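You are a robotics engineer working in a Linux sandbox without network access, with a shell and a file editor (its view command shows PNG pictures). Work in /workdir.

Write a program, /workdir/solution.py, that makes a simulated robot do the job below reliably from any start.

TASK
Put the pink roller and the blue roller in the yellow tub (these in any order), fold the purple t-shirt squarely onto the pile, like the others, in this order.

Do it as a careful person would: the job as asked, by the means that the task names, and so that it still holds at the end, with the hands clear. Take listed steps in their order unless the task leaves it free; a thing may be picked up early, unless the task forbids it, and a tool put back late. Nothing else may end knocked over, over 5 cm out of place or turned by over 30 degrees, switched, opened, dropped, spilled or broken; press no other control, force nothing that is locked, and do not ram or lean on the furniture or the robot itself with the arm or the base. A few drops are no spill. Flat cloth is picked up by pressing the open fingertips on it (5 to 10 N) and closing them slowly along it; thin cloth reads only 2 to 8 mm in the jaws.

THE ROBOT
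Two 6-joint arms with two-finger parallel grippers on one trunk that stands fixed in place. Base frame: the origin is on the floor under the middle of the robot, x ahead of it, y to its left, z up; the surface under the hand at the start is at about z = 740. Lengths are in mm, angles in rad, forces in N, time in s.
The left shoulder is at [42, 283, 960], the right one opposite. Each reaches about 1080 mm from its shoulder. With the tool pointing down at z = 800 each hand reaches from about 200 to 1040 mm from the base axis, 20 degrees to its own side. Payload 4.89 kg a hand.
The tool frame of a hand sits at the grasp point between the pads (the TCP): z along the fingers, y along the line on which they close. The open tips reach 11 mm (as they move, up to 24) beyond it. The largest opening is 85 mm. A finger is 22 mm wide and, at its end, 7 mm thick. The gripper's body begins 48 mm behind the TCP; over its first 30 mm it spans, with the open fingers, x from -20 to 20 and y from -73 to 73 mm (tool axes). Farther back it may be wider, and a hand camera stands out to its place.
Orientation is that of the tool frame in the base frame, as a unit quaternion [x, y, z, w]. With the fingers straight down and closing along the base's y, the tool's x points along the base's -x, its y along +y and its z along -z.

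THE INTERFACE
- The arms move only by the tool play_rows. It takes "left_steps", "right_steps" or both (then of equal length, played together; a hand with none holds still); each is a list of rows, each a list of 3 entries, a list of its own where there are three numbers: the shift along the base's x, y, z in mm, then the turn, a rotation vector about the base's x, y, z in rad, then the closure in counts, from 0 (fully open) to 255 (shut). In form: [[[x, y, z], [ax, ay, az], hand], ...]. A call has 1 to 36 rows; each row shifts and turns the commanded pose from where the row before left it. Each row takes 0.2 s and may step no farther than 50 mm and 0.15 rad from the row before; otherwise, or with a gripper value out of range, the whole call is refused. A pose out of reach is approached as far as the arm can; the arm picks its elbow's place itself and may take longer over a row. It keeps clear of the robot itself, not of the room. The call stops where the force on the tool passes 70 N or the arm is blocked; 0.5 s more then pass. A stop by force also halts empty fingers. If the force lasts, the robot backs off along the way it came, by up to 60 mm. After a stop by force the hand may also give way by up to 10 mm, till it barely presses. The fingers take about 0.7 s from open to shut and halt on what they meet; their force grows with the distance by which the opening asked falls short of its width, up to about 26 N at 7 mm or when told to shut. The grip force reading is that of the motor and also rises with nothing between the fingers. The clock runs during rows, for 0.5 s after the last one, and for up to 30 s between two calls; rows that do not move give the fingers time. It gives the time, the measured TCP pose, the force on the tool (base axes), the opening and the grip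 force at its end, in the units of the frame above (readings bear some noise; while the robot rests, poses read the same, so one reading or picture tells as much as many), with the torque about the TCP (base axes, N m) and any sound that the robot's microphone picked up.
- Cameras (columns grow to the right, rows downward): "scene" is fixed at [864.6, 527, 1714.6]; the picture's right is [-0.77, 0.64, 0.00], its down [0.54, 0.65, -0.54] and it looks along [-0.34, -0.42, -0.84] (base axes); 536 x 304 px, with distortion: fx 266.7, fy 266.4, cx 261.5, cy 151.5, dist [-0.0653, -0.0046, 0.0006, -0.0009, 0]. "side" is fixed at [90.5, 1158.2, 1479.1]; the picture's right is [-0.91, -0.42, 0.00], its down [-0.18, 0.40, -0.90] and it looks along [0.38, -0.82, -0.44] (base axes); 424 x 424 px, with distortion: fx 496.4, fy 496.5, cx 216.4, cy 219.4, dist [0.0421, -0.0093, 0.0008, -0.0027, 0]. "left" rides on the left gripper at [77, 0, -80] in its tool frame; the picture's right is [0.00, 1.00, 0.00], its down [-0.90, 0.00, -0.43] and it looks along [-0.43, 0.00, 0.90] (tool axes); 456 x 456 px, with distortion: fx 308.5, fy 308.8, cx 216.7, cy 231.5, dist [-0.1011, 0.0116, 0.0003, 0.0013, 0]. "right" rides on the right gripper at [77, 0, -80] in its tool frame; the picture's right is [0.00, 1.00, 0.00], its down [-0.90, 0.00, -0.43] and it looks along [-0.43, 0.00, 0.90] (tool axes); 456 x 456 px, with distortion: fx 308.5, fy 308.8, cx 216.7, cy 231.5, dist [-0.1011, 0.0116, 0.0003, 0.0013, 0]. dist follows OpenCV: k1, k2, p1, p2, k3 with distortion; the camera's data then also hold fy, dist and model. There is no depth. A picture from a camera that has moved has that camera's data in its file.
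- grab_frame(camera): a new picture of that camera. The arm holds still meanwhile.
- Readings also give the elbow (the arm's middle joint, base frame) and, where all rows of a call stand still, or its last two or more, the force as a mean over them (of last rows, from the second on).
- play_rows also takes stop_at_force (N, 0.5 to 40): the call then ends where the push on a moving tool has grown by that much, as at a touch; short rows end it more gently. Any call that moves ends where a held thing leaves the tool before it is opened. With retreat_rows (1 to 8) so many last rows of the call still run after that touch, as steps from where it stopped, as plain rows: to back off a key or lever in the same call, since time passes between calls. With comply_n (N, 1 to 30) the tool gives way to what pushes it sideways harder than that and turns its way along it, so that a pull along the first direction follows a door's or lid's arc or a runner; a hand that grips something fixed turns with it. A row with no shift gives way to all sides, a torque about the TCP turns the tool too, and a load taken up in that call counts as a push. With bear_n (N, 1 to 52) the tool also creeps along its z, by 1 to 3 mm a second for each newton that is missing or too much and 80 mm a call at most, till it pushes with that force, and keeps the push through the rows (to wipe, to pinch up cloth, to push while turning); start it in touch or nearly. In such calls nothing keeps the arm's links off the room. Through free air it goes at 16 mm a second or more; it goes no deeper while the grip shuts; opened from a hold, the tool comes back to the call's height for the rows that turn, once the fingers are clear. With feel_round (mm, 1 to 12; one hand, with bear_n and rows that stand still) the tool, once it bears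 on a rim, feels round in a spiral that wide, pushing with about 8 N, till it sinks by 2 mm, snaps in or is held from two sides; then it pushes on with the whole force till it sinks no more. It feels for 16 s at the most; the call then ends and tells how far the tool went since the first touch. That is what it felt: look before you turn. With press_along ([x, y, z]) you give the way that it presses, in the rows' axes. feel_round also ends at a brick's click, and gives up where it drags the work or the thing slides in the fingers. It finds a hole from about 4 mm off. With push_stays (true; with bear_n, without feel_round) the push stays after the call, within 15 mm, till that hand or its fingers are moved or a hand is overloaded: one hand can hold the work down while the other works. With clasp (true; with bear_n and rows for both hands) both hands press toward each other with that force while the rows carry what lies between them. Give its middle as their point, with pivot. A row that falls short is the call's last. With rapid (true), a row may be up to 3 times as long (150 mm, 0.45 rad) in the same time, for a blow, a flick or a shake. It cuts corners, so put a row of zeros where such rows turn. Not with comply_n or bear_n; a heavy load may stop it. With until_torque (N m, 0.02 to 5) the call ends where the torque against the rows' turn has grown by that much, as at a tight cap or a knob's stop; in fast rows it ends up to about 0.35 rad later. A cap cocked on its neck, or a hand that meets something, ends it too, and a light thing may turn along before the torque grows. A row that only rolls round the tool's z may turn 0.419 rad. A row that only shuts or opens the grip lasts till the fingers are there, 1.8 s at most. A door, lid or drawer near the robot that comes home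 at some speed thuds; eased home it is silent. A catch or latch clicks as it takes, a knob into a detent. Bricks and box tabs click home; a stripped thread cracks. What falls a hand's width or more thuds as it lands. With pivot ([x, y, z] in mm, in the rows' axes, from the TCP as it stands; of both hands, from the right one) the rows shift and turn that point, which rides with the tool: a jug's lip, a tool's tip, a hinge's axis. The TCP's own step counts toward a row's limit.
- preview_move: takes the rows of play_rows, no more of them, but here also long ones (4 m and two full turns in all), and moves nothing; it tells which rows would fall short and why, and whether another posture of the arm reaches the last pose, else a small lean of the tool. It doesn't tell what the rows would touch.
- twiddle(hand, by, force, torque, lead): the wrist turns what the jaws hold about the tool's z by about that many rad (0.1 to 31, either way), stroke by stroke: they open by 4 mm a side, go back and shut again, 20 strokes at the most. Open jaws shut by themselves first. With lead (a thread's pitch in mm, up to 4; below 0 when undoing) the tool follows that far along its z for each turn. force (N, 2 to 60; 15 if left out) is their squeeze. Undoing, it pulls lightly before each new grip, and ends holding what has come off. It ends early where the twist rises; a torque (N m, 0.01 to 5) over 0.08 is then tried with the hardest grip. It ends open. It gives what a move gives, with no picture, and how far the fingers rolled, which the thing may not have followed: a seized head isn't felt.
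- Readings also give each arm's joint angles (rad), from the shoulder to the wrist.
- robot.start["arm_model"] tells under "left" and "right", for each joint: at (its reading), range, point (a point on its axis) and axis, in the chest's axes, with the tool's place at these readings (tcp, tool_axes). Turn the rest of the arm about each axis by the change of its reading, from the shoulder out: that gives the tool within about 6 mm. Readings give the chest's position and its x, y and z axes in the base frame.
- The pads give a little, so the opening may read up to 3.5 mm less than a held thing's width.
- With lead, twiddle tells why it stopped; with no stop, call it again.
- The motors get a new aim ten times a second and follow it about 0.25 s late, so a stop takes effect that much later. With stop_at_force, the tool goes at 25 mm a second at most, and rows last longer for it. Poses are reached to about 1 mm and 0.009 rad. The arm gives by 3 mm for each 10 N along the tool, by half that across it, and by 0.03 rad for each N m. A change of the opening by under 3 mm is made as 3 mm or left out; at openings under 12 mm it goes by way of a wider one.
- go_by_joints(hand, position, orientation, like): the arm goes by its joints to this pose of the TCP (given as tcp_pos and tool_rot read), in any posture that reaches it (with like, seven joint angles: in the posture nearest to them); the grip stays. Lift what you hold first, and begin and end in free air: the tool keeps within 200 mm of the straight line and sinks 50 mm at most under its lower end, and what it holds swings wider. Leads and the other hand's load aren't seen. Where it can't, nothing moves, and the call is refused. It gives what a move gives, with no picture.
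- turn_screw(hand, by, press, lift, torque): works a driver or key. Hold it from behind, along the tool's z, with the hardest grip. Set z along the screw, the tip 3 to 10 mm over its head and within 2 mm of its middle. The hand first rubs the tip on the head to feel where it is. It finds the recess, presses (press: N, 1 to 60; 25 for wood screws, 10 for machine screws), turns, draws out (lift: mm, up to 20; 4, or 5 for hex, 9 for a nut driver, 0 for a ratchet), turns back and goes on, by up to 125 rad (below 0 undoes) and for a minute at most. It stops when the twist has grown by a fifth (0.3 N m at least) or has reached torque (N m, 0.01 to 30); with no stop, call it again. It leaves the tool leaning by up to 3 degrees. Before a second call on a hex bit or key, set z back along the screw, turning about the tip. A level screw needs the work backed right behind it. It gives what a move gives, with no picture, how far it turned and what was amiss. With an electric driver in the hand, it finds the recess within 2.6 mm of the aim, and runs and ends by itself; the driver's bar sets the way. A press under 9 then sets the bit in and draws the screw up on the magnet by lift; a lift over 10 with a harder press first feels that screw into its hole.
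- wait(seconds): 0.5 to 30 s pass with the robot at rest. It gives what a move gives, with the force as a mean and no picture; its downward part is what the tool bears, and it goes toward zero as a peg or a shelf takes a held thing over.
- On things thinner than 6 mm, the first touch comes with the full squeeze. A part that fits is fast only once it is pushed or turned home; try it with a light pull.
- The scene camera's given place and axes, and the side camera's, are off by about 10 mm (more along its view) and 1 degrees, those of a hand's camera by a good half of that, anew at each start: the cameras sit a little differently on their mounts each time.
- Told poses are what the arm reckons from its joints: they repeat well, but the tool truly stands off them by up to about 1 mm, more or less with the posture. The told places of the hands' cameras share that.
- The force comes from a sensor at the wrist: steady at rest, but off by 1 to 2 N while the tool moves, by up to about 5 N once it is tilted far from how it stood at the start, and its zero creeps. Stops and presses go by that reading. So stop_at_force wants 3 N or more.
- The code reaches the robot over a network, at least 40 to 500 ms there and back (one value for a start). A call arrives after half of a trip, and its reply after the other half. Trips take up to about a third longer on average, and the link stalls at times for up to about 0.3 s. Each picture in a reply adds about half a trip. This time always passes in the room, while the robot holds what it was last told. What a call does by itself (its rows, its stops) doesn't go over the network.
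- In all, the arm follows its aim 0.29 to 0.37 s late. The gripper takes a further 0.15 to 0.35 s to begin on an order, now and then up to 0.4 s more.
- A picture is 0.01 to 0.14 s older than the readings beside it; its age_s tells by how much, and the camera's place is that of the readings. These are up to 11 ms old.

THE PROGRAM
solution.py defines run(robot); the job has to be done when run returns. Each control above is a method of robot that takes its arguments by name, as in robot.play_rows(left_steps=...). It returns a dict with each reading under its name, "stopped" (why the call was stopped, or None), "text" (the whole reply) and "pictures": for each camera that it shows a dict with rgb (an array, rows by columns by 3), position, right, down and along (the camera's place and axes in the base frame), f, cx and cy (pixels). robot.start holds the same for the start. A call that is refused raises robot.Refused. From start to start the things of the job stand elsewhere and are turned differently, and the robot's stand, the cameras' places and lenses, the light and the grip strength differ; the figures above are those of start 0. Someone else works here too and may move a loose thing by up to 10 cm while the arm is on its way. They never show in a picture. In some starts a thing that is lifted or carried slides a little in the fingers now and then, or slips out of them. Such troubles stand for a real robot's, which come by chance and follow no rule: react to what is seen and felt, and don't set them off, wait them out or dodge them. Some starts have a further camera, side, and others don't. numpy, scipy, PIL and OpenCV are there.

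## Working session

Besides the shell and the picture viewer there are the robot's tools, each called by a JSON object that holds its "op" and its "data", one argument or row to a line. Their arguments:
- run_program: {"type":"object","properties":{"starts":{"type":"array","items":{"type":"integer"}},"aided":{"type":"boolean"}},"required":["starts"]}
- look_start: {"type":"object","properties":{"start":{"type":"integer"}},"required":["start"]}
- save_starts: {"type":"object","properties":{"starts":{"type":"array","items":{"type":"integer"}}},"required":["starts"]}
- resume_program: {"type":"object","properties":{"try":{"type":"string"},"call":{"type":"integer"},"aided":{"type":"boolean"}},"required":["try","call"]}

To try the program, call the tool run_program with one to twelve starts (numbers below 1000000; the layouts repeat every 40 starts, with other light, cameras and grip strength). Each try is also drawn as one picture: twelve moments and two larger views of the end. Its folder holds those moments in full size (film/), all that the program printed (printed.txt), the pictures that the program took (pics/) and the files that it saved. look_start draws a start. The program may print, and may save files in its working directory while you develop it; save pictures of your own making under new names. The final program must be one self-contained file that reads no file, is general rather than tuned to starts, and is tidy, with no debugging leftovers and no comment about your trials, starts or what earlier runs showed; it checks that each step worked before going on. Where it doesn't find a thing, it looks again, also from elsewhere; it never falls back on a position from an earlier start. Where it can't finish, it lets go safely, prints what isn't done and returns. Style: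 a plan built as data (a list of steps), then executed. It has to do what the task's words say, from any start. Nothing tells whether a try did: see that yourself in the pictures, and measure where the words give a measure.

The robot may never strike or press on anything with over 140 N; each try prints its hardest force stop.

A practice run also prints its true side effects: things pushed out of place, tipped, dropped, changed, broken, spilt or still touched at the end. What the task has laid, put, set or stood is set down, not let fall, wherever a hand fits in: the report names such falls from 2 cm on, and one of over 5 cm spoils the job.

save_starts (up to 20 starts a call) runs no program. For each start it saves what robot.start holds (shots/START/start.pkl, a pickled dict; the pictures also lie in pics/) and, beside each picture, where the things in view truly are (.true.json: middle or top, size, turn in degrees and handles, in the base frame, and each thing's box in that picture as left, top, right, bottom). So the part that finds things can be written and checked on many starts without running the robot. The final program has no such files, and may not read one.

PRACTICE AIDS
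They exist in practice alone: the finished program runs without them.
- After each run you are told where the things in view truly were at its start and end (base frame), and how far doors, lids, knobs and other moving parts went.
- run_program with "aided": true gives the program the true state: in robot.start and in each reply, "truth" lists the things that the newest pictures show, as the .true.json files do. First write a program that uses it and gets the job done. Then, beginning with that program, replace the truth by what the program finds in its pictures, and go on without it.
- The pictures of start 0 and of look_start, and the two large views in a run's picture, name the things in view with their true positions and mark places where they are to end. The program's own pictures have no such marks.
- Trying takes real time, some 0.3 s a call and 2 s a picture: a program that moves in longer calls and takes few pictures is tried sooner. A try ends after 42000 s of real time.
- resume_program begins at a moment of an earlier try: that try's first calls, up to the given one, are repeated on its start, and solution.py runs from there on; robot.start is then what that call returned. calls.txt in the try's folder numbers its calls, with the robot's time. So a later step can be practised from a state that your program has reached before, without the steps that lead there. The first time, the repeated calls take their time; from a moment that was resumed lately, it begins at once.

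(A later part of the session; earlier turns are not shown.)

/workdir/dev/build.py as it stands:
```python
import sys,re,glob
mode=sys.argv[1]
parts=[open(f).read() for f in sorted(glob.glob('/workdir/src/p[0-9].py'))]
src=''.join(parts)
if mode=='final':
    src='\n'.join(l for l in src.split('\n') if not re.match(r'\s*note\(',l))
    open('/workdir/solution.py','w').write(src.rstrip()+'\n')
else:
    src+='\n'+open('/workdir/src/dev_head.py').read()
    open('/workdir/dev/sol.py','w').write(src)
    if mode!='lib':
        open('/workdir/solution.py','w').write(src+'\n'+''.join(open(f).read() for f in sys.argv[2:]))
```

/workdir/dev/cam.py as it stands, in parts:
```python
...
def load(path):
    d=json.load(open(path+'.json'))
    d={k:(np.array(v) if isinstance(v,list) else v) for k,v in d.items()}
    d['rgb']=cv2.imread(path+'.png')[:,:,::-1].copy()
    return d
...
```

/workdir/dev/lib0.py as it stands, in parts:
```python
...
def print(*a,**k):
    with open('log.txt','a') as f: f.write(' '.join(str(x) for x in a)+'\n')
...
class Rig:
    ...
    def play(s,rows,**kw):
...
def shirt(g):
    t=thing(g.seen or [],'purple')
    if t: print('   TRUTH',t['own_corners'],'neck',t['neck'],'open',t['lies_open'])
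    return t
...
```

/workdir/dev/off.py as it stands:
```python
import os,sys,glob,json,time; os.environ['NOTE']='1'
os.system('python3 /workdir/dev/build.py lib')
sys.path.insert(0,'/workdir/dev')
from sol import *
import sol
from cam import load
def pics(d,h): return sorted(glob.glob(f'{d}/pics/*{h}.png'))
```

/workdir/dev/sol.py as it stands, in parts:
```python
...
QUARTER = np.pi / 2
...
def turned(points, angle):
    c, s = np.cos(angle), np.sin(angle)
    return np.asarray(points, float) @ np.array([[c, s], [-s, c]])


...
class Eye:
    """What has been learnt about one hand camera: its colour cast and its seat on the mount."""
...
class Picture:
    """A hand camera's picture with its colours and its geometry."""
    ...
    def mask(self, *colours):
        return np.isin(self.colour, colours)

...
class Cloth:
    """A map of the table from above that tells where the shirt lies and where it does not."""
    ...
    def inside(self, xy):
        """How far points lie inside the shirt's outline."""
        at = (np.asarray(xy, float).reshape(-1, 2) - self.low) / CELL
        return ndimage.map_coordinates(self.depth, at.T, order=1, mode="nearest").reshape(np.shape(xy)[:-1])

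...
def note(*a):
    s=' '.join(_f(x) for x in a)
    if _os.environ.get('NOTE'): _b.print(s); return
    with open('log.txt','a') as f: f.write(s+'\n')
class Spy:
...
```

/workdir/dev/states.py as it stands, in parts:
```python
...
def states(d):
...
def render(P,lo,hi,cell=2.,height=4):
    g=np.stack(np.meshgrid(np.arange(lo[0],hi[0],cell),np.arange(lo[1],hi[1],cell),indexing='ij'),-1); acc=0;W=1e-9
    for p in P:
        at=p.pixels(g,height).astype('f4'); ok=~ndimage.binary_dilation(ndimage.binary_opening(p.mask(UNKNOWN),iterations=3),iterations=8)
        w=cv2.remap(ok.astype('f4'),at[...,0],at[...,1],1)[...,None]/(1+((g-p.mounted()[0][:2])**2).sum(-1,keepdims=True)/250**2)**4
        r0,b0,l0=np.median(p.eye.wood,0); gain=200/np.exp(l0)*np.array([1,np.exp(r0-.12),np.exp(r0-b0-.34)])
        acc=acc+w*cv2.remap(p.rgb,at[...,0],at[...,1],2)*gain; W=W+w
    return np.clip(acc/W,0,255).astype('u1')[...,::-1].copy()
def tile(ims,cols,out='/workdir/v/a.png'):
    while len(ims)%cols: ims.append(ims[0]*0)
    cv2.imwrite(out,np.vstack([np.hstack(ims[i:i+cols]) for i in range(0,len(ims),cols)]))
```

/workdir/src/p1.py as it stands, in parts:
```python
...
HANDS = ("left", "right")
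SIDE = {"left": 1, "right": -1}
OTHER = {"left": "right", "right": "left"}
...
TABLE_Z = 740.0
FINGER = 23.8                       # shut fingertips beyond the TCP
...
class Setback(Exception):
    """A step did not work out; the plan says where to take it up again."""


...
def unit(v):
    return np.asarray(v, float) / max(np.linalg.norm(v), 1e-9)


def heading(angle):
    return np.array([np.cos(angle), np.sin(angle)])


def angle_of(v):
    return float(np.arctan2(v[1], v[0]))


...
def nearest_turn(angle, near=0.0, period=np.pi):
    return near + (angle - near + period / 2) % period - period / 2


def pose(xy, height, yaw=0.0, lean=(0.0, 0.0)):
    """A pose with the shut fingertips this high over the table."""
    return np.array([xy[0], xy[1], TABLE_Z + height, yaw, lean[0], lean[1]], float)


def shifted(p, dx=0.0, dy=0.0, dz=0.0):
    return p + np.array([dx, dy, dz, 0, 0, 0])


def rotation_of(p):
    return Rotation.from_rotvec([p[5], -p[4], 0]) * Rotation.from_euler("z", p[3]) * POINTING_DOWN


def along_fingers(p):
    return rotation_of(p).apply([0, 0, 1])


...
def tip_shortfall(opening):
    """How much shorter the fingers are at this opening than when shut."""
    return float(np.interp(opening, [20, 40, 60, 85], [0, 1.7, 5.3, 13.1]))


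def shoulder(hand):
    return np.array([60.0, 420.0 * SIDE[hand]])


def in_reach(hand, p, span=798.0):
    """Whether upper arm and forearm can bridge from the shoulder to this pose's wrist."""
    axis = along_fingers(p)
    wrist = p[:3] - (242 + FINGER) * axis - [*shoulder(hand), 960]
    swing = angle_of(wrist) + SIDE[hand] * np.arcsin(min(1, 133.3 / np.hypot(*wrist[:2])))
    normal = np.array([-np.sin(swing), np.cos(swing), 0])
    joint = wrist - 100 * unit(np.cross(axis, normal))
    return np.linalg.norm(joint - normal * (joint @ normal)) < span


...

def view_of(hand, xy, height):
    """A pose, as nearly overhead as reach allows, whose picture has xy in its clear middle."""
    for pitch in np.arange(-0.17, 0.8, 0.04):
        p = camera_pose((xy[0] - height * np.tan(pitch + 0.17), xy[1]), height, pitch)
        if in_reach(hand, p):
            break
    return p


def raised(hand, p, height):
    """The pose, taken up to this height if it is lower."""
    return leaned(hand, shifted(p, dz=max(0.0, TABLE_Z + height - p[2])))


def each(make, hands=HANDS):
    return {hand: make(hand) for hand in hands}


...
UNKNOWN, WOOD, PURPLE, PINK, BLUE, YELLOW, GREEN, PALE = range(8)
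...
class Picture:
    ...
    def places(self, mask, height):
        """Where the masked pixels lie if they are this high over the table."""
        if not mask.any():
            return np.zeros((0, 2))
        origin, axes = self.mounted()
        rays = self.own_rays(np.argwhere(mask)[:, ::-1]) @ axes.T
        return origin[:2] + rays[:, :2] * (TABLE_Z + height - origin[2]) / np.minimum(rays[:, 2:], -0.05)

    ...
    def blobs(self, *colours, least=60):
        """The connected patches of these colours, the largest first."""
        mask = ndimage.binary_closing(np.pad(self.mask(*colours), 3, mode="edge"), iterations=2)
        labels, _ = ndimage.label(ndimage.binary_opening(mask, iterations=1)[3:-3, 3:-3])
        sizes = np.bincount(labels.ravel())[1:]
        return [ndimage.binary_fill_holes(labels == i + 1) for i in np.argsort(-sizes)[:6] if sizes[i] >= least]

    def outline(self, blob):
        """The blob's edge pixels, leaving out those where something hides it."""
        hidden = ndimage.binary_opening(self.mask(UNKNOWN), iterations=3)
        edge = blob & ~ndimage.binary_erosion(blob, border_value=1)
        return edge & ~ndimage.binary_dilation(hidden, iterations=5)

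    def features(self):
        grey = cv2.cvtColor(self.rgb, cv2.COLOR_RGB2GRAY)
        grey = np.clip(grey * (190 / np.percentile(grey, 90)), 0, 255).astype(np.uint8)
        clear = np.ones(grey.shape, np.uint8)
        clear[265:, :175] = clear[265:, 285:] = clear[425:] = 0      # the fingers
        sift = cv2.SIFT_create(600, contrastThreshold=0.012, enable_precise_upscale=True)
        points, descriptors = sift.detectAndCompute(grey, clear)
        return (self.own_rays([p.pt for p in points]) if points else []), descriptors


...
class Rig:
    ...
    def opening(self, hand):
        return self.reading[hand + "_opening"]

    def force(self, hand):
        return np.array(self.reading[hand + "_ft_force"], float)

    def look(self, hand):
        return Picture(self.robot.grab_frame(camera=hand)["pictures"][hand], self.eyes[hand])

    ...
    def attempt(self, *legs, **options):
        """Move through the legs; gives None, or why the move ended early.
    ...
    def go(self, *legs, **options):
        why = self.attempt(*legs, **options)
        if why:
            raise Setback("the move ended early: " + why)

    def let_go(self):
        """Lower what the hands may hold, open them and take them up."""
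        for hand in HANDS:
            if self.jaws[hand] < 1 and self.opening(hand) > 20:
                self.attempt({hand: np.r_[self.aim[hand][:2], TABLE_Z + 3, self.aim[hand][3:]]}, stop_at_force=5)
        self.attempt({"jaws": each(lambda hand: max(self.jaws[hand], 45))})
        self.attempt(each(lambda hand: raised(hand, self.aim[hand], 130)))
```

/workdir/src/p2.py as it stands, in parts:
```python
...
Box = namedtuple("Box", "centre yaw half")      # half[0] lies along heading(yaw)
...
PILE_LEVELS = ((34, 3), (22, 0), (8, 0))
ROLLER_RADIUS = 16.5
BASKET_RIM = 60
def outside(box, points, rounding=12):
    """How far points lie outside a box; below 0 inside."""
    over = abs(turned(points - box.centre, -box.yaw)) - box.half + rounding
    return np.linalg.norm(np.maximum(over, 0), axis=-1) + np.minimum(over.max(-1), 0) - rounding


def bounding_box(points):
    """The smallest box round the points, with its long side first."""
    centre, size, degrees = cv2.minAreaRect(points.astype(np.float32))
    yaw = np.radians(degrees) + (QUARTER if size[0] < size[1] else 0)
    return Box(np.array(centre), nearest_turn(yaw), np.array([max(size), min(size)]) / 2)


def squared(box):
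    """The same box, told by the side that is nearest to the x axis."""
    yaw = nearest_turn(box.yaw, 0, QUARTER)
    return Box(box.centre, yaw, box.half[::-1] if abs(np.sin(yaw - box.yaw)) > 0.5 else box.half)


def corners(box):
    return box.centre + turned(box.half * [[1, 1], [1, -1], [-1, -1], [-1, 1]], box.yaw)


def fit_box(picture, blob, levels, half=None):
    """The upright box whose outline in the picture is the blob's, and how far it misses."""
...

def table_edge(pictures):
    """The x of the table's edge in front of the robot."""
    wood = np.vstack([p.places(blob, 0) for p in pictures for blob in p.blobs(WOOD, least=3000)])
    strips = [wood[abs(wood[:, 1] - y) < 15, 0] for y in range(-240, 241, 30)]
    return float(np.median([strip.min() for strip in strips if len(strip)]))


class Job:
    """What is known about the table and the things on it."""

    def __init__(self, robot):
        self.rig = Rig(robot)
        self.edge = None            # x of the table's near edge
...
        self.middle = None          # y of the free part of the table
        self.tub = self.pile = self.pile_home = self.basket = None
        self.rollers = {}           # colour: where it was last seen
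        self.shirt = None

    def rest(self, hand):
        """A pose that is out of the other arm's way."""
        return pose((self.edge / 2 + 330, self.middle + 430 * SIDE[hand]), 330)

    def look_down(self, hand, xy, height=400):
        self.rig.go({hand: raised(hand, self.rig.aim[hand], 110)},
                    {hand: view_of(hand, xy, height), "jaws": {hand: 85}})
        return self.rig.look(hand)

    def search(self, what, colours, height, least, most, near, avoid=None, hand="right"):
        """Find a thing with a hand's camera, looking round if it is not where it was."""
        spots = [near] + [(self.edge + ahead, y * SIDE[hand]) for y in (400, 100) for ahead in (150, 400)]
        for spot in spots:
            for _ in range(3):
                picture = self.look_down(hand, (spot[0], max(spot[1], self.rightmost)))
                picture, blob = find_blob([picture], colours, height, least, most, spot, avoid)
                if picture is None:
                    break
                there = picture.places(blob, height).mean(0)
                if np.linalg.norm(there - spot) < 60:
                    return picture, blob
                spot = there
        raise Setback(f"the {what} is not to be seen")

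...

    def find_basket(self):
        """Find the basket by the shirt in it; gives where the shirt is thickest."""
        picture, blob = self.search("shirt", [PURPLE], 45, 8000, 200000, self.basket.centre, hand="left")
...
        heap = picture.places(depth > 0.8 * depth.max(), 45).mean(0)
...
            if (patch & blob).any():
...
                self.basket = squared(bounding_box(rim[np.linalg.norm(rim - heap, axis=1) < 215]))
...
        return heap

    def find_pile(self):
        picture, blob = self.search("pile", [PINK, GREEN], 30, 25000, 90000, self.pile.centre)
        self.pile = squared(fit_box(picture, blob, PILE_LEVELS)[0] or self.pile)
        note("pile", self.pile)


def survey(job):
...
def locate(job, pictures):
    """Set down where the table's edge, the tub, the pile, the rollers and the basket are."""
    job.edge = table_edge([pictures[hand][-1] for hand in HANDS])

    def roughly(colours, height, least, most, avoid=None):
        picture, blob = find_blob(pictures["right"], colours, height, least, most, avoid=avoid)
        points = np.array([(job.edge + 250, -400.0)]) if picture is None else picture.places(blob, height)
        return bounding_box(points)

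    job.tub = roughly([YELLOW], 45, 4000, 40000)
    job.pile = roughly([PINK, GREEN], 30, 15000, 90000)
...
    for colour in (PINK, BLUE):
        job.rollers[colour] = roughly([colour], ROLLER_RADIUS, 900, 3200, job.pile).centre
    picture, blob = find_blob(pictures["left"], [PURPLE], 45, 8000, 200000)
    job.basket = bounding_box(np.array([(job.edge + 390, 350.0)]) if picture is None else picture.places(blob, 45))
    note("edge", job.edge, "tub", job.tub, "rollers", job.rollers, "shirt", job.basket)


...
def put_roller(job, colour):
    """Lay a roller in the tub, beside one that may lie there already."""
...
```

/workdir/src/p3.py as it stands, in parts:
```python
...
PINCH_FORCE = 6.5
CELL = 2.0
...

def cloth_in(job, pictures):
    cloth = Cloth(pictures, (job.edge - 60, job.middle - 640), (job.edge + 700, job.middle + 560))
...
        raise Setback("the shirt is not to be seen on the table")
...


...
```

View /workdir/v/a.png

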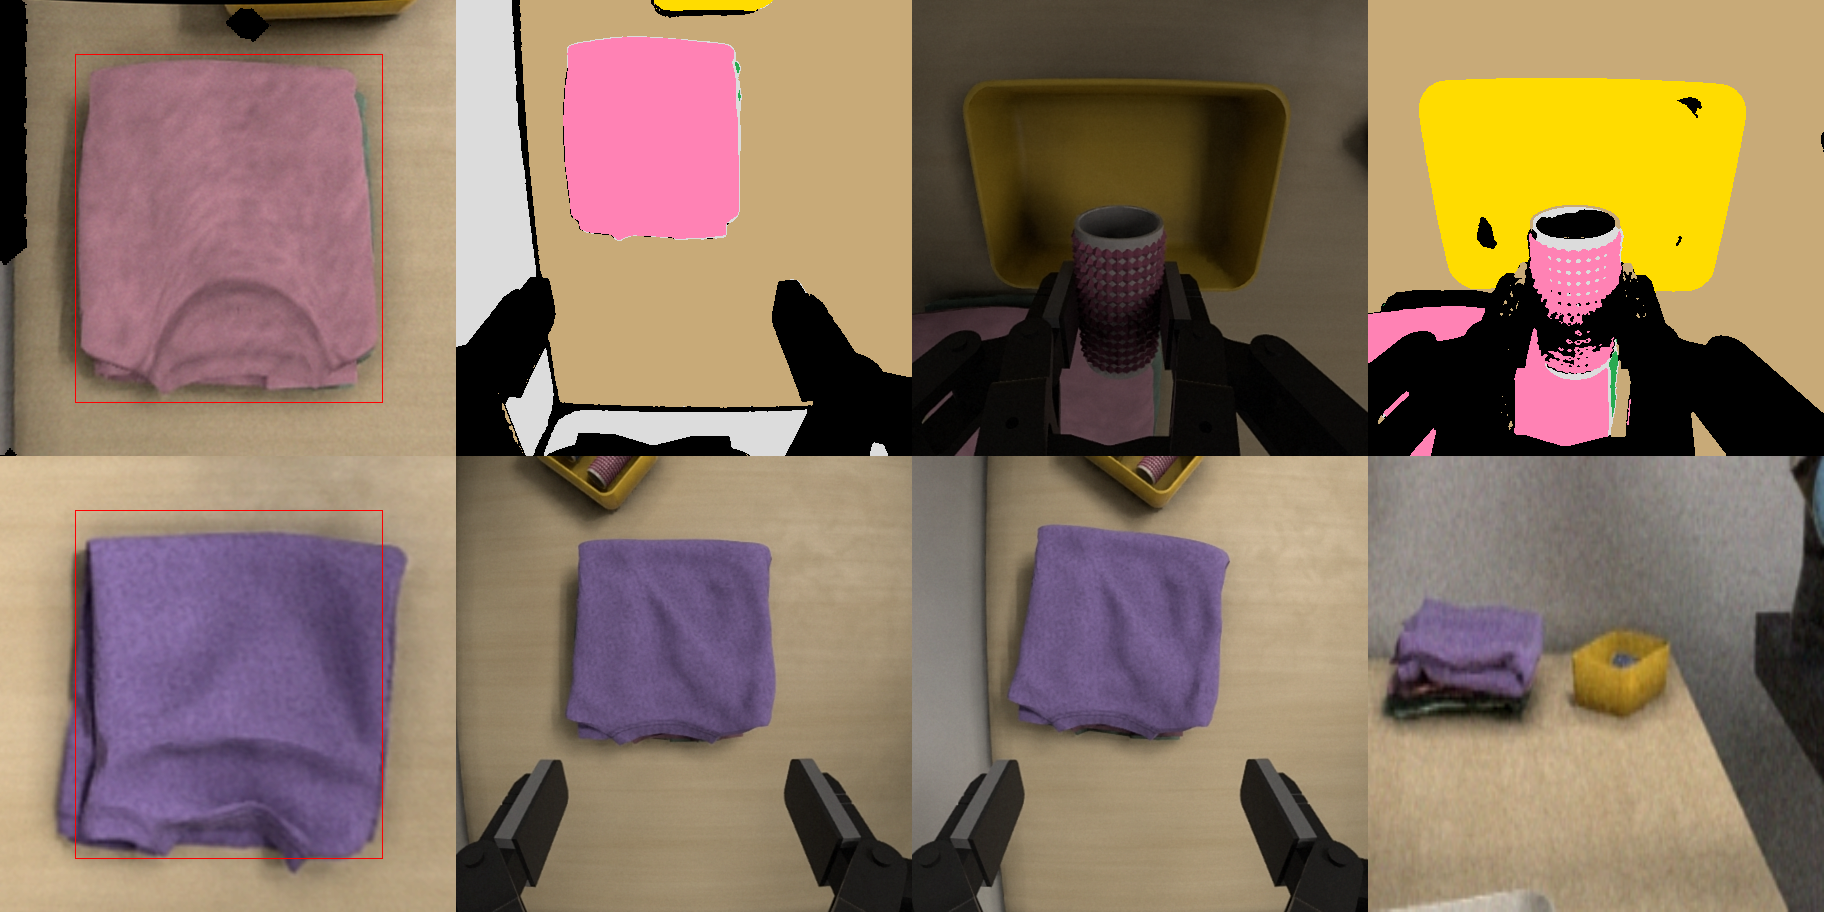

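```bash
cd /workdir; cat > /tmp/collar.py <<'E'
Frame = namedtuple("Frame", "origin down")     # the collar's middle, and the way to the hem
NECK = np.array([(0, 15), (20, 13), (38, 8), (50, 3), (57, 1), (63, 7), (70, 14), (85, 19), (105, 26), (125, 32)], float)
NECK_PLAY = np.array([6, 6, 5, 4, 3, 3, 3, 5, 8, 12], float)
CHEST = np.array([(0, 50), (60, 55), (100, 70), (0, 95), (60, 105)], float)

def mirrored(points):
    return np.vstack([points, points * [-1, 1]])

def place(frame, uv):
    uv = np.asarray(uv, float)
    return frame.origin + uv[..., :1] * turned(frame.down, QUARTER) + uv[..., 1:] * frame.down

def find_collar(cloth):
    rim = max(cv2.findContours(cloth.mask.astype(np.uint8), cv2.RETR_EXTERNAL, cv2.CHAIN_APPROX_NONE)[0], key=len)
    rim = cloth.grid[rim[:, 0, 1], rim[:, 0, 0]]
    first = np.repeat(rim, 40, axis=0)
    second = rim[(np.arange(len(rim))[:, None] + np.arange(36, 76)).ravel() % len(rim)]
    chord = np.linalg.norm(second - first, axis=1)
    ok = (chord > 98) & (chord < 130)
    if not ok.any(): return None, np.inf
    origin, chord = (first + second)[ok] / 2, chord[ok]
    down = turned((second - first)[ok] / chord[:, None], -QUARTER)
    frames = Frame(origin[:, None], down[:, None])
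    neck = mirrored(NECK)
    uv = neck + np.sign(neck) * [1, 0] * (chord[:, None, None] / 2 - 57) * np.minimum(1, abs(neck[:, :1]) / 57)
    miss = cloth.inside(place(frames, uv)) / np.tile(NECK_PLAY, 2)
    thin = np.maximum(0, 10 - cloth.inside(place(frames, mirrored(CHEST)))) / 10
    cost = np.minimum(miss ** 2, 9).mean(1) + np.minimum(thin, 2).mean(1)
    best = np.argmin(cost)
    return Frame(origin[best], down[best]), cost[best]
E
cat > /tmp/t5.py <<'E'
exec(open('dev/states.py').read()); exec(open('/tmp/collar.py').read())
C=pickle.load(open('dev/c16.pkl','rb')); ims=[]
for name,c,T,xe,mid,im in C:
    if name in('44.1','44.2','57.1','57.2','52.2','67.2'): continue
    t=time.time(); f,cost=find_collar(c); t=time.time()-t; im=im.copy()
    for p in place(f,mirrored(NECK)): cv2.circle(im,tuple(((p-c.low)/2).astype(int)[::-1].tolist()),2,(0,0,255),-1)
    im=im[15:235,160:480].copy(); cv2.putText(im,'%s %.2f A%d m%d'%(name,cost,c.area/1000,c.motif.sum()*4),(3,210),0,.5,(0,0,0),1); ims.append(im)
print(t)
for r in ('010','012'):
  e=Eye()
  for f in pics(f'runs/{r}_start3','left')[-3:]:
    p=Picture(load(f[:-4]),e); c=Cloth([p],(240,-400),(900,400)); im=render([p],(240,-400),(900,400)); fr,cost=find_collar(c)
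    for q in place(fr,mirrored(NECK)): cv2.circle(im,tuple(((q-c.low)/2).astype(int)[::-1].tolist()),2,(0,0,255),-1)
    for y in (-107,107): cv2.line(im,(int((410+y)/2),0),(int((410+y)/2),330),(0,255,0))
    im=cv2.resize(im[:300,:436],(320,220)) if im.shape[1]>=436 else cv2.resize(np.pad(im[:300],((0,0),(0,36),(0,0))),(320,220),interpolation=cv2.INTER_AREA); cv2.putText(im,'%.2f m%d'%(cost,c.motif.sum()*4),(3,210),0,.5,(0,0,0),1); ims.append(im)
tile(ims,6)
E
python3 /tmp/t5.py
```

```text
0.023540258407592773
```

View /workdir/v/a.png

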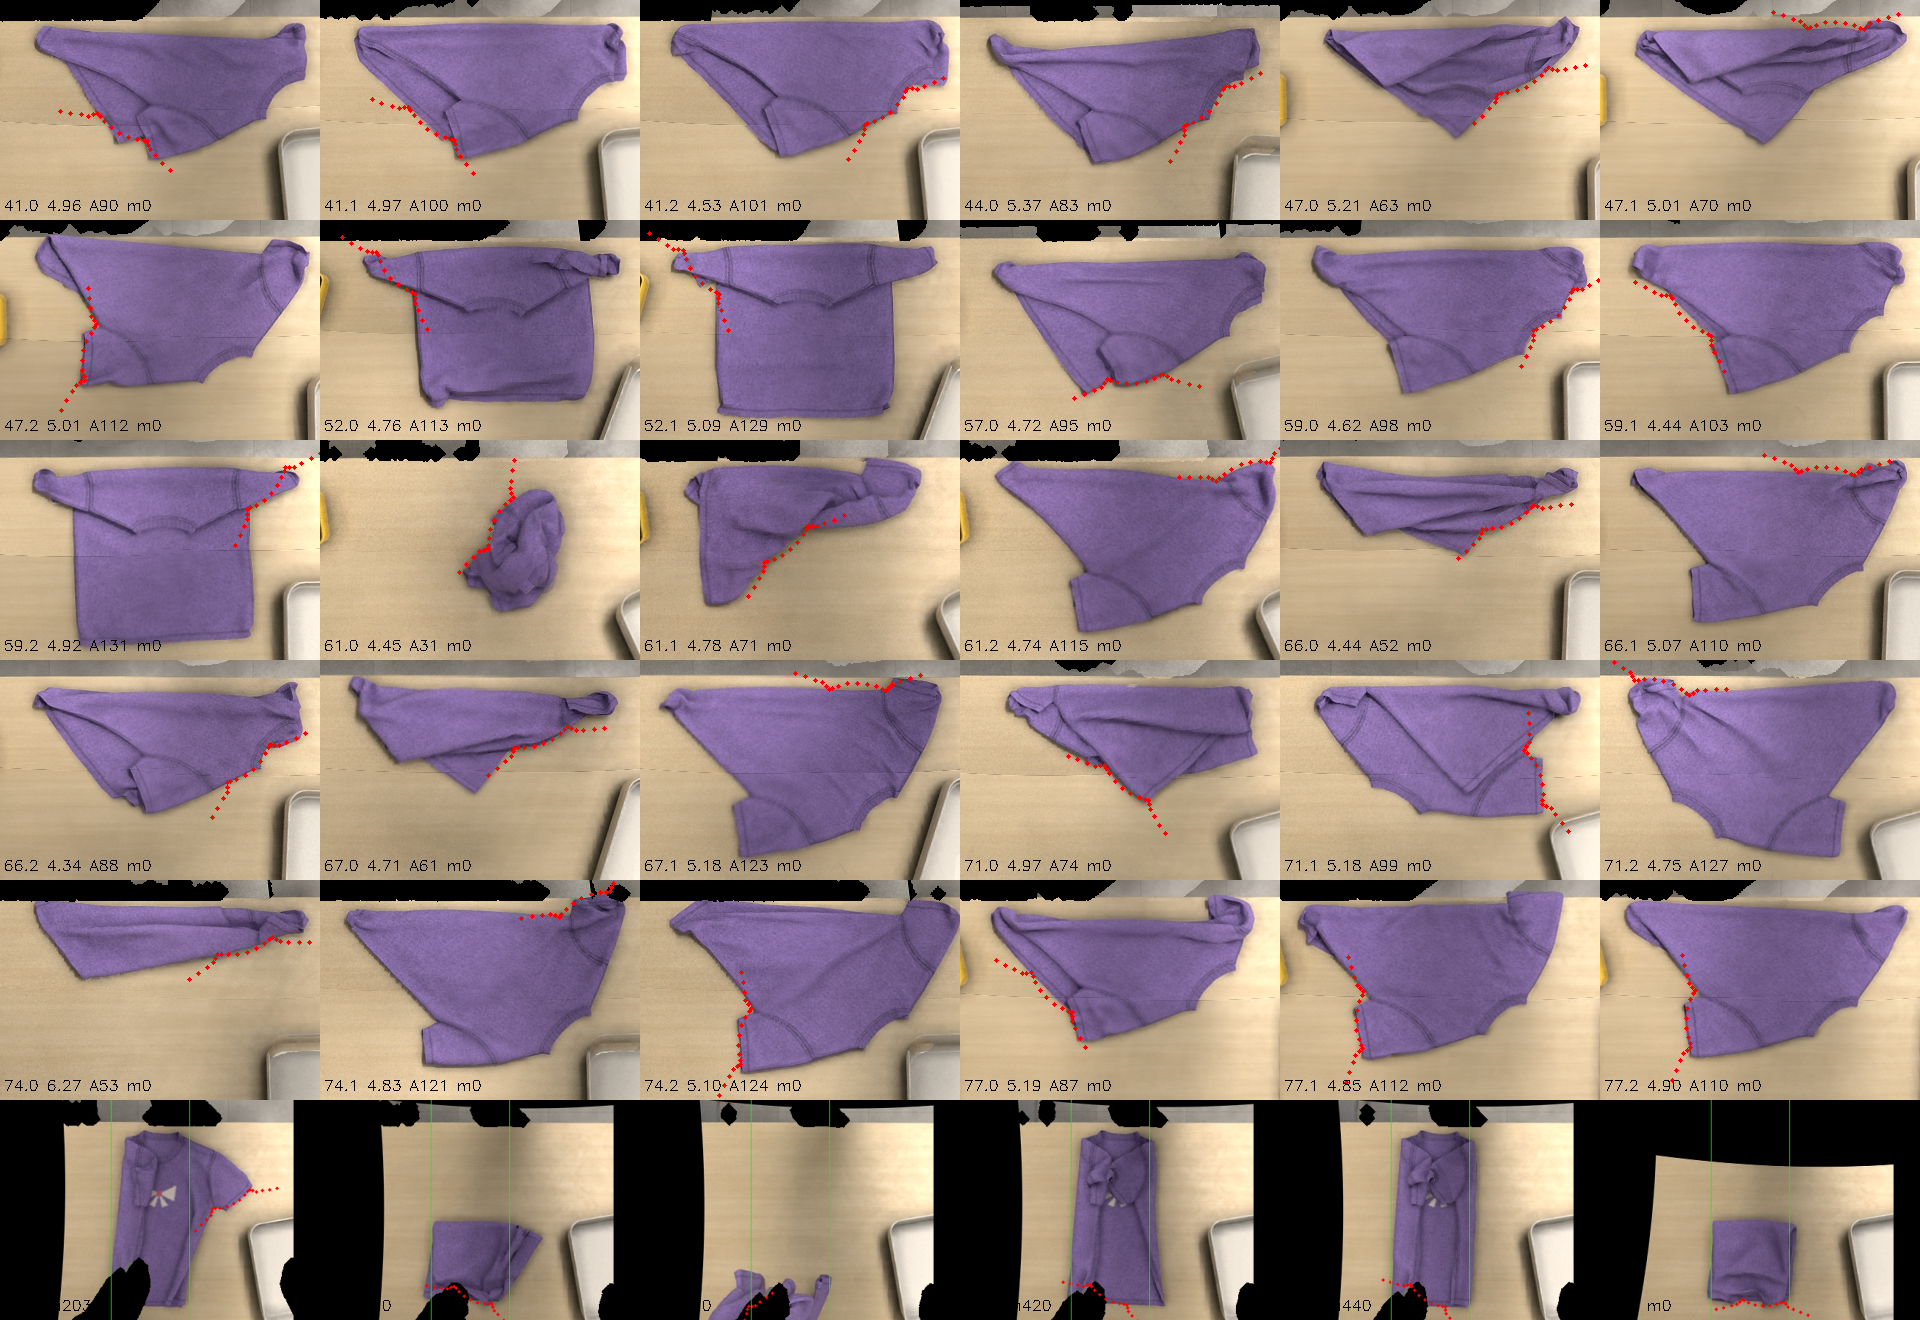

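```bash
cd /workdir; sed -i 's/chord\[:, None\], -QUARTER)/chord[:, None], QUARTER)/' /tmp/collar.py; python3 - <<'E'
s=open('/tmp/t5.py').read(); s=s[:s.index("for r in ('010'")]+"tile([cv2.resize(i,None,fx=.8,fy=.8,interpolation=cv2.INTER_AREA) for i in ims],6)\n"
s=s.replace("(3,210),0,.5","(3,210),0,.7")
open('/tmp/t5.py','w').write(s)
E
python3 /tmp/t5.py
```

```text
0.022361278533935547
```

View /workdir/v/a.png

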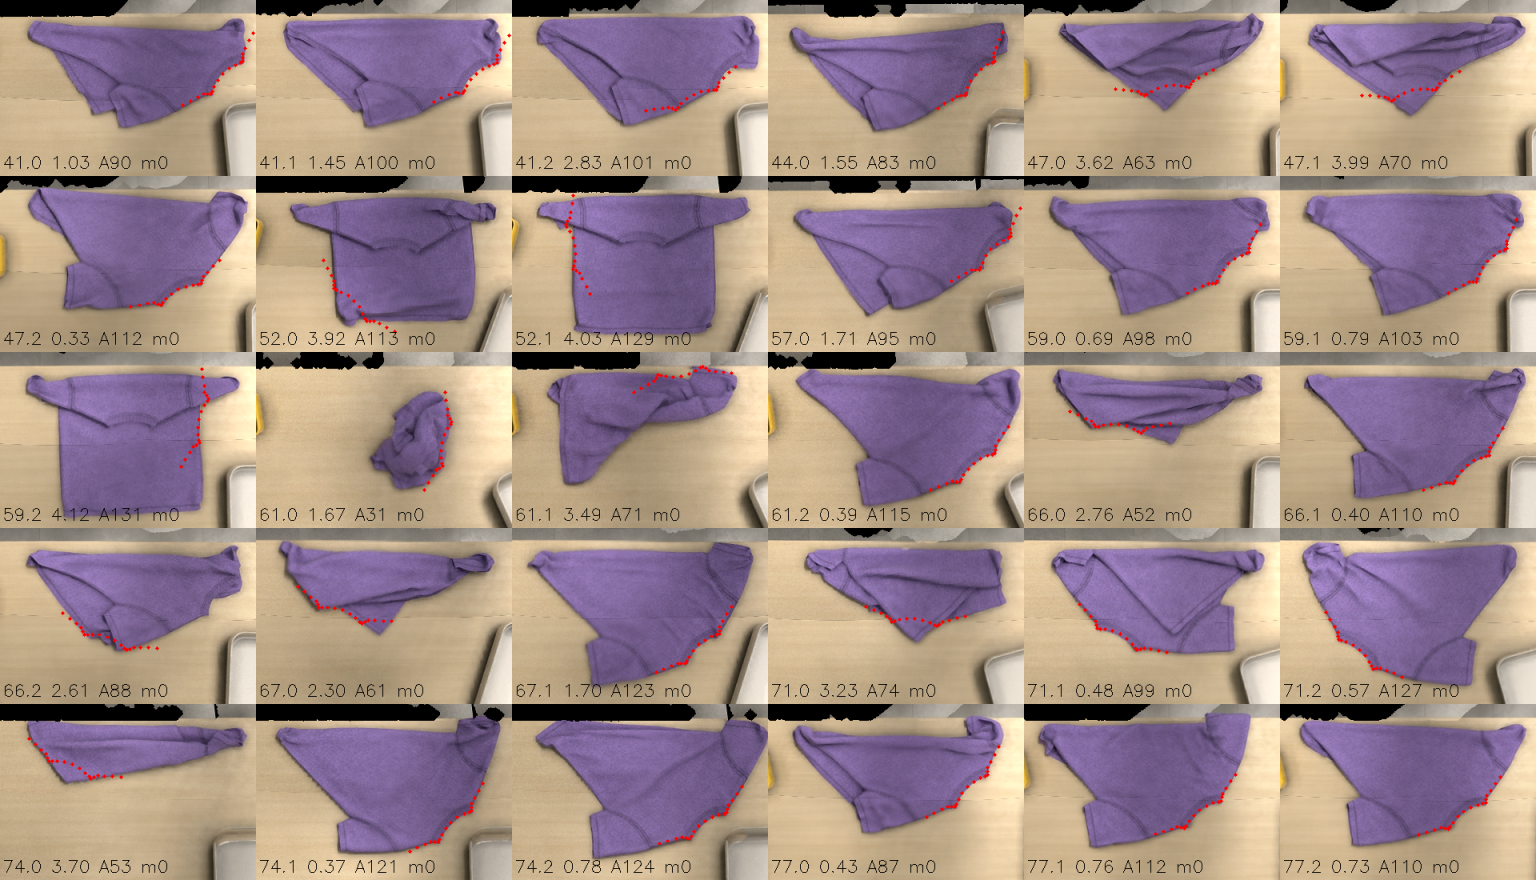

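```bash
cd /workdir; python3 - <<'E'
s=open('src/p1.py').read()
a=s.index('def in_reach('); b=s.index('def view_of(')
s=s[:a]+'''def wrist_of(hand, p):
    """The wrist as seen from the shoulder, and the direction in which the arm is swung."""
    wrist = p[:3] - (242 + FINGER) * along_fingers(p) - [*shoulder(hand), 960]
    return wrist, angle_of(wrist) + SIDE[hand] * np.arcsin(min(1, 133.3 / np.hypot(*wrist[:2])))


def in_reach(hand, p, span=800.0):
    """Whether the arm can bridge to this pose's wrist without folding onto itself."""
    wrist, swing = wrist_of(hand, p)
    normal = np.array([-np.sin(swing), np.cos(swing), 0])
    joint = wrist - 100 * unit(np.cross(along_fingers(p), normal))
    return np.hypot(*wrist[:2]) > 310 and np.linalg.norm(joint - normal * (joint @ normal)) < span


def leaned(hand, p, outward=None, most=1.3):
    """The pose with its fingers leaning as far outward, or inward, as reaching it needs."""
    outward = unit(p[:2] - shoulder(hand)) if outward is None else outward
    if np.linalg.norm(p[:2] - shoulder(hand)) < 480:
        outward = -outward
    for amount in np.arange(0, most + 0.01, 0.025):
        q = np.r_[p[:4], p[4:] + amount * outward]
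        if in_reach(hand, q) or np.hypot(*q[4:]) > 1.35:
            break
    return q


def with_tips(p, opening):
    """The pose that has the lowest edge of the open fingertips where p has the shut ones."""
    rise = np.abs(rotation_of(p).as_matrix()[2, :2]) @ [11, opening / 2]
    return shifted(p, *(tip_shortfall(opening) * along_fingers(p) + [0, 0, rise]))


'''+s[b:]
a=s.index('    def outline('); b=s.index('    def features(')
s=s[:a]+'''    def outline(self, blob):
        """The blob's edge pixels, as far as it stands against the table."""
        table = ndimage.binary_opening(self.mask(WOOD), iterations=3)
        edge = blob & ~ndimage.binary_erosion(blob, border_value=1)
        return edge & ndimage.binary_dilation(table, iterations=7)

'''+s[b:]
s=s[:s.index('    def let_go(')]+'''    def holds(self, hand):
        return self.jaws[hand] < 1 and self.opening(hand) > 0.8


'''
s=s.replace('''    """A step did not work out; the plan says where to take it up again."""
''','''    """A step did not work out and is to be tried again."""


class Spoilt(Setback):
    """What earlier steps achieved is lost; the plan says where to take it up again."""
''')
open('src/p1.py','w').write(s)

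s=open('src/p2.py').read()
s=s.replace('''        self.rightmost = None       # y that the right hand keeps to, for the wall
        self.middle = None          # y of the free part of the table
''','''        self.wall = None            # y of its right end
        self.middle = 0.0           # y of its free part
''').replace("        self.shirt = None\n","        self.frame = None           # how the shirt lies once it is spread out\n        self.length = None\n")
s=s.replace("max(spot[1], self.rightmost)","max(spot[1], self.wall + 215)")
s=s.replace('''    job.rightmost = job.pile.centre[1] + 20
    job.find_pile()
    job.pile_home = job.pile
''','''    job.wall = table_end(pictures["right"], job.pile.centre[0])
    job.wall = min(job.wall, table_end([job.find_pile()], job.pile.centre[0]))
    job.pile_home = job.pile
''').replace('''        note("pile", self.pile)
''','''        note("pile", self.pile)
        return picture
''').replace('note("edge", job.edge,','note("edge", job.edge, "wall", job.wall,')
a=s.index('def table_edge('); b=s.index('class Job')
s=s[:a]+'''def table_top(pictures):
    return np.vstack([p.places(blob, 0) for p in pictures for blob in p.blobs(WOOD, least=3000)])


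def table_edge(pictures):
    """The x of the table's edge in front of the robot."""
    wood = table_top(pictures)
    strips = [wood[abs(wood[:, 1] - y) < 15, 0] for y in range(-240, 241, 30)]
    return float(np.median([strip.min() for strip in strips if len(strip)]))


def table_end(pictures, x):
    """The y up to which the table is seen to go on to the right."""
    wood = table_top(pictures)
    strips = [wood[abs(wood[:, 0] - x - ahead) < 15, 1] for ahead in range(-270, 91, 30)]
    return float(np.median([strip.min() for strip in strips if len(strip)]))


'''+s[b:]
a=s.index('    def find_basket('); b=s.index('    def find_pile(')
s=s[:a]+'''    def find_heap(self, near):
        """Where the crumpled shirt is thickest; the basket is noted if it lies in that."""
        picture, blob = self.search("shirt", [PURPLE], 45, 6000, 250000, near, hand="left")
        depth = ndimage.distance_transform_edt(blob)
        thick = picture.places(depth > 0.8 * depth.max(), 45)
        heap = thick[np.argmin(np.linalg.norm(thick - thick.mean(0), axis=1))]
        for patch in picture.blobs(PURPLE, PALE, least=3000):
            if (patch & blob).any() and patch.sum() > 1.4 * blob.sum() and outside(self.basket, heap) < 110:
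                rim = picture.places(patch, BASKET_RIM)
                self.basket = squared(bounding_box(rim[np.linalg.norm(rim - heap, axis=1) < 230]))
        note("basket", self.basket, "heap", heap)
        return heap

'''+s[b:]
s=s.replace('self.search("pile", [PINK, GREEN], 30, 25000, 90000, self.pile.centre)','self.search("pile", colours, 30, 25000, 90000, self.pile.centre)').replace('''    def find_pile(self):
''','''    def find_pile(self, loaded=False):
        colours = [PINK, GREEN] + [PURPLE] * loaded
''').replace("fit_box(picture, blob, PILE_LEVELS)[0] or self.pile","fit_box(picture, blob, LOADED_LEVELS if loaded else PILE_LEVELS)[0] or self.pile")
s=s.replace("ROLLER_RADIUS = 16.5","LOADED_LEVELS = ((55, 3), (45, 0), (8, 0))\nPILE_HEIGHT = 41\nROLLER_RADIUS = 16.5")
open('src/p2.py','w').write(s)

s=open('src/p3.py').read()
s=s[:s.index('def cloth_in(')]+'''def cloth_in(job, pictures, height=4):
    cloth = Cloth(pictures, (job.edge - 60, job.middle - 640), (job.edge + 700, job.middle + 560), height)
    if cloth.area < 4000:
        raise Spoilt("the shirt is not to be seen on the table")
    return cloth


def look_at_shirt(job, distances=(130, 390), height=4):
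    """Map the shirt with both cameras."""
    rig, pictures = job.rig, []
    legs = [each(lambda hand: raised(hand, rig.aim[hand], 110))]
    for ahead in distances:
        views = each(lambda hand: view_of(hand, (job.edge + ahead, job.middle + 140 * SIDE[hand]), 460))
        rig.go(*legs, {**views, "jaws": each(lambda hand: 85)})
        pictures += [rig.look(hand) for hand in HANDS]
        legs = []
    note("LOOKED", len(pictures), job.edge, job.middle)
    return cloth_in(job, pictures, height)


def pinch_pose(hand, xy, closing, near=None):
    """A pose on the table that closes along this direction, or as nearly as reach allows.

    It leans only across the line of closing, so that both fingertips touch.
    """
    near = -0.5 * SIDE[hand] if near is None else near
    for centre in (near, 2.4 * SIDE[hand]):
        for turn in sorted(np.arange(-1.5, 1.6, 0.15), key=abs):
            yaw = nearest_turn(angle_of(closing) - QUARTER + turn, centre)
            camera_under = heading(yaw) @ (xy - shoulder(hand)) > 0
            p = leaned(hand, pose(xy, 0, yaw), heading(yaw) * (1 if camera_under else -1), 0.5 if camera_under else 0.85)
            if in_reach(hand, p) and abs(wrist_of(hand, p)[1] + yaw) < 2.75:
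                return p
    return None


def pinch(job, spots, opening=40, other_rests=True):
    """Press the open fingertips on the cloth and close them along it."""
    rig = job.rig
    if any(spot is None for spot in spots.values()):
        raise Spoilt("the cloth is out of reach")
    floor = max(PILE_HEIGHT if outside(job.pile, spot[:2]) < 5 else 0 for spot in spots.values())

    def tips_at(height):
        return each(lambda h: with_tips(shifted(spots[h], dz=floor + height), opening), spots)

    aside = each(job.rest, [h for h in HANDS if h not in spots and other_rests])
    rig.go({**aside, **each(lambda h: raised(h, spots[h], floor + 110), spots), "jaws": each(lambda h: opening, spots)},
           tips_at(24))
    zero = each(lambda h: rig.force(h)[2], spots)
    rig.attempt(tips_at(3), stop_at_force=12)
    for _ in range(7):
        push = each(lambda h: rig.force(h)[2] - zero[h], spots)
        deeper = each(lambda h: shifted(rig.aim[h], dz=-np.clip(0.3 * (PINCH_FORCE - push[h]), -4, 3)
                                        - (1.0 if push[h] < 1.5 else 0.0)), spots)
        if all(2 < force < 14 for force in push.values()):
            break
        rig.go(deeper)
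    else:
        raise Setback("the fingers do not bear on the cloth")
    rise = 0.6 * tip_shortfall(opening)
    rig.go(deeper, {**each(lambda h: shifted(deeper[h], dz=rise), spots), "jaws": each(lambda h: 0, spots)})
    check_hold(rig, spots)


def pinch_pair(job, points, closing, opening=40):
    """Pinch with both hands, their cameras turned away from each other."""
    turn = angle_of(points["left"] - points["right"]) - QUARTER
    pinch(job, each(lambda h: pinch_pose(h, points[h], closing, turn - QUARTER * SIDE[h])), opening)


def check_hold(rig, hands):
    for hand in hands:
        if not rig.holds(hand):
            raise Setback(f"the {hand} hand has no cloth")


def let_go(job):
    """Set down whatever the hands hold, open them and take them up."""
    rig = job.rig
    holders = [hand for hand in HANDS if rig.holds(hand)]
    for hand in holders:
        now = rig.aim[hand]
        if now[2] > TABLE_Z + 130 and rig.opening(hand) < 25:
            over = np.array([job.edge + 200, job.middle + 110 * SIDE[hand] * (len(holders) - 1)])
            rig.attempt({hand: leaned(hand, pose(over + [60, 0], now[2] - TABLE_Z, now[3])),
                         **each(job.rest, [h for h in HANDS if h not in holders])})
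            rig.attempt({hand: leaned(hand, pose(over, 110, now[3]))})
        if rig.aim[hand][2] > TABLE_Z + 25:
            low = 4 if rig.opening(hand) > 25 else 25
            rig.attempt({hand: np.r_[rig.aim[hand][:2], TABLE_Z + low, rig.aim[hand][3:]]}, stop_at_force=5)
    rig.attempt({"jaws": each(lambda hand: max(rig.jaws[hand], 45))})
    rig.attempt(each(lambda hand: raised(hand, rig.aim[hand], 130)))


# ---------------------------------------------------------------- spreading the shirt out

Frame = namedtuple("Frame", "origin down")      # the collar's middle and the way to the hem
# Half of the shirt's top edge as (across, down) from the collar's middle, and its play.
NECK = np.array([(0, 15), (20, 13), (38, 8), (50, 3), (57, 1), (63, 7), (70, 14), (85, 19), (105, 26), (125, 32)], float)
NECK_PLAY = np.array([6, 6, 5, 4, 3, 3, 3, 5, 8, 12], float)
CHEST = np.array([(0, 50), (60, 55), (100, 70), (0, 95), (60, 105)], float)
SHIRT_LENGTH, SHIRT_WIDTH, SHIRT_DIAGONAL = 475, 340, 570


def mirrored(points):
    return np.vstack([points, points * [-1, 1]])


def place(frame, uv):
    """The place on the table of a point given across and down the shirt."""
    uv = np.asarray(uv, float)
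    return frame.origin + uv[..., :1] * turned(frame.down, QUARTER) + uv[..., 1:] * frame.down


def on_shirt(frame, points):
    return turned(points - frame.origin, -angle_of(frame.down))[..., ::-1]


def find_collar(cloth):
    """The frame of the stretch of outline that looks most like the collar, or None."""
    rim = max(cv2.findContours(cloth.mask.astype(np.uint8), cv2.RETR_EXTERNAL, cv2.CHAIN_APPROX_NONE)[0], key=len)
    rim = cloth.grid[rim[:, 0, 1], rim[:, 0, 0]]
    first = np.repeat(rim, 40, axis=0)
    second = rim[(np.arange(len(rim))[:, None] + np.arange(36, 76)).ravel() % len(rim)]
    chord = np.linalg.norm(second - first, axis=1)
    fits = (chord > 98) & (chord < 130)
    if cloth.area < 75000 or not fits.any():
        return None
    origin, chord = (first + second)[fits] / 2, chord[fits]
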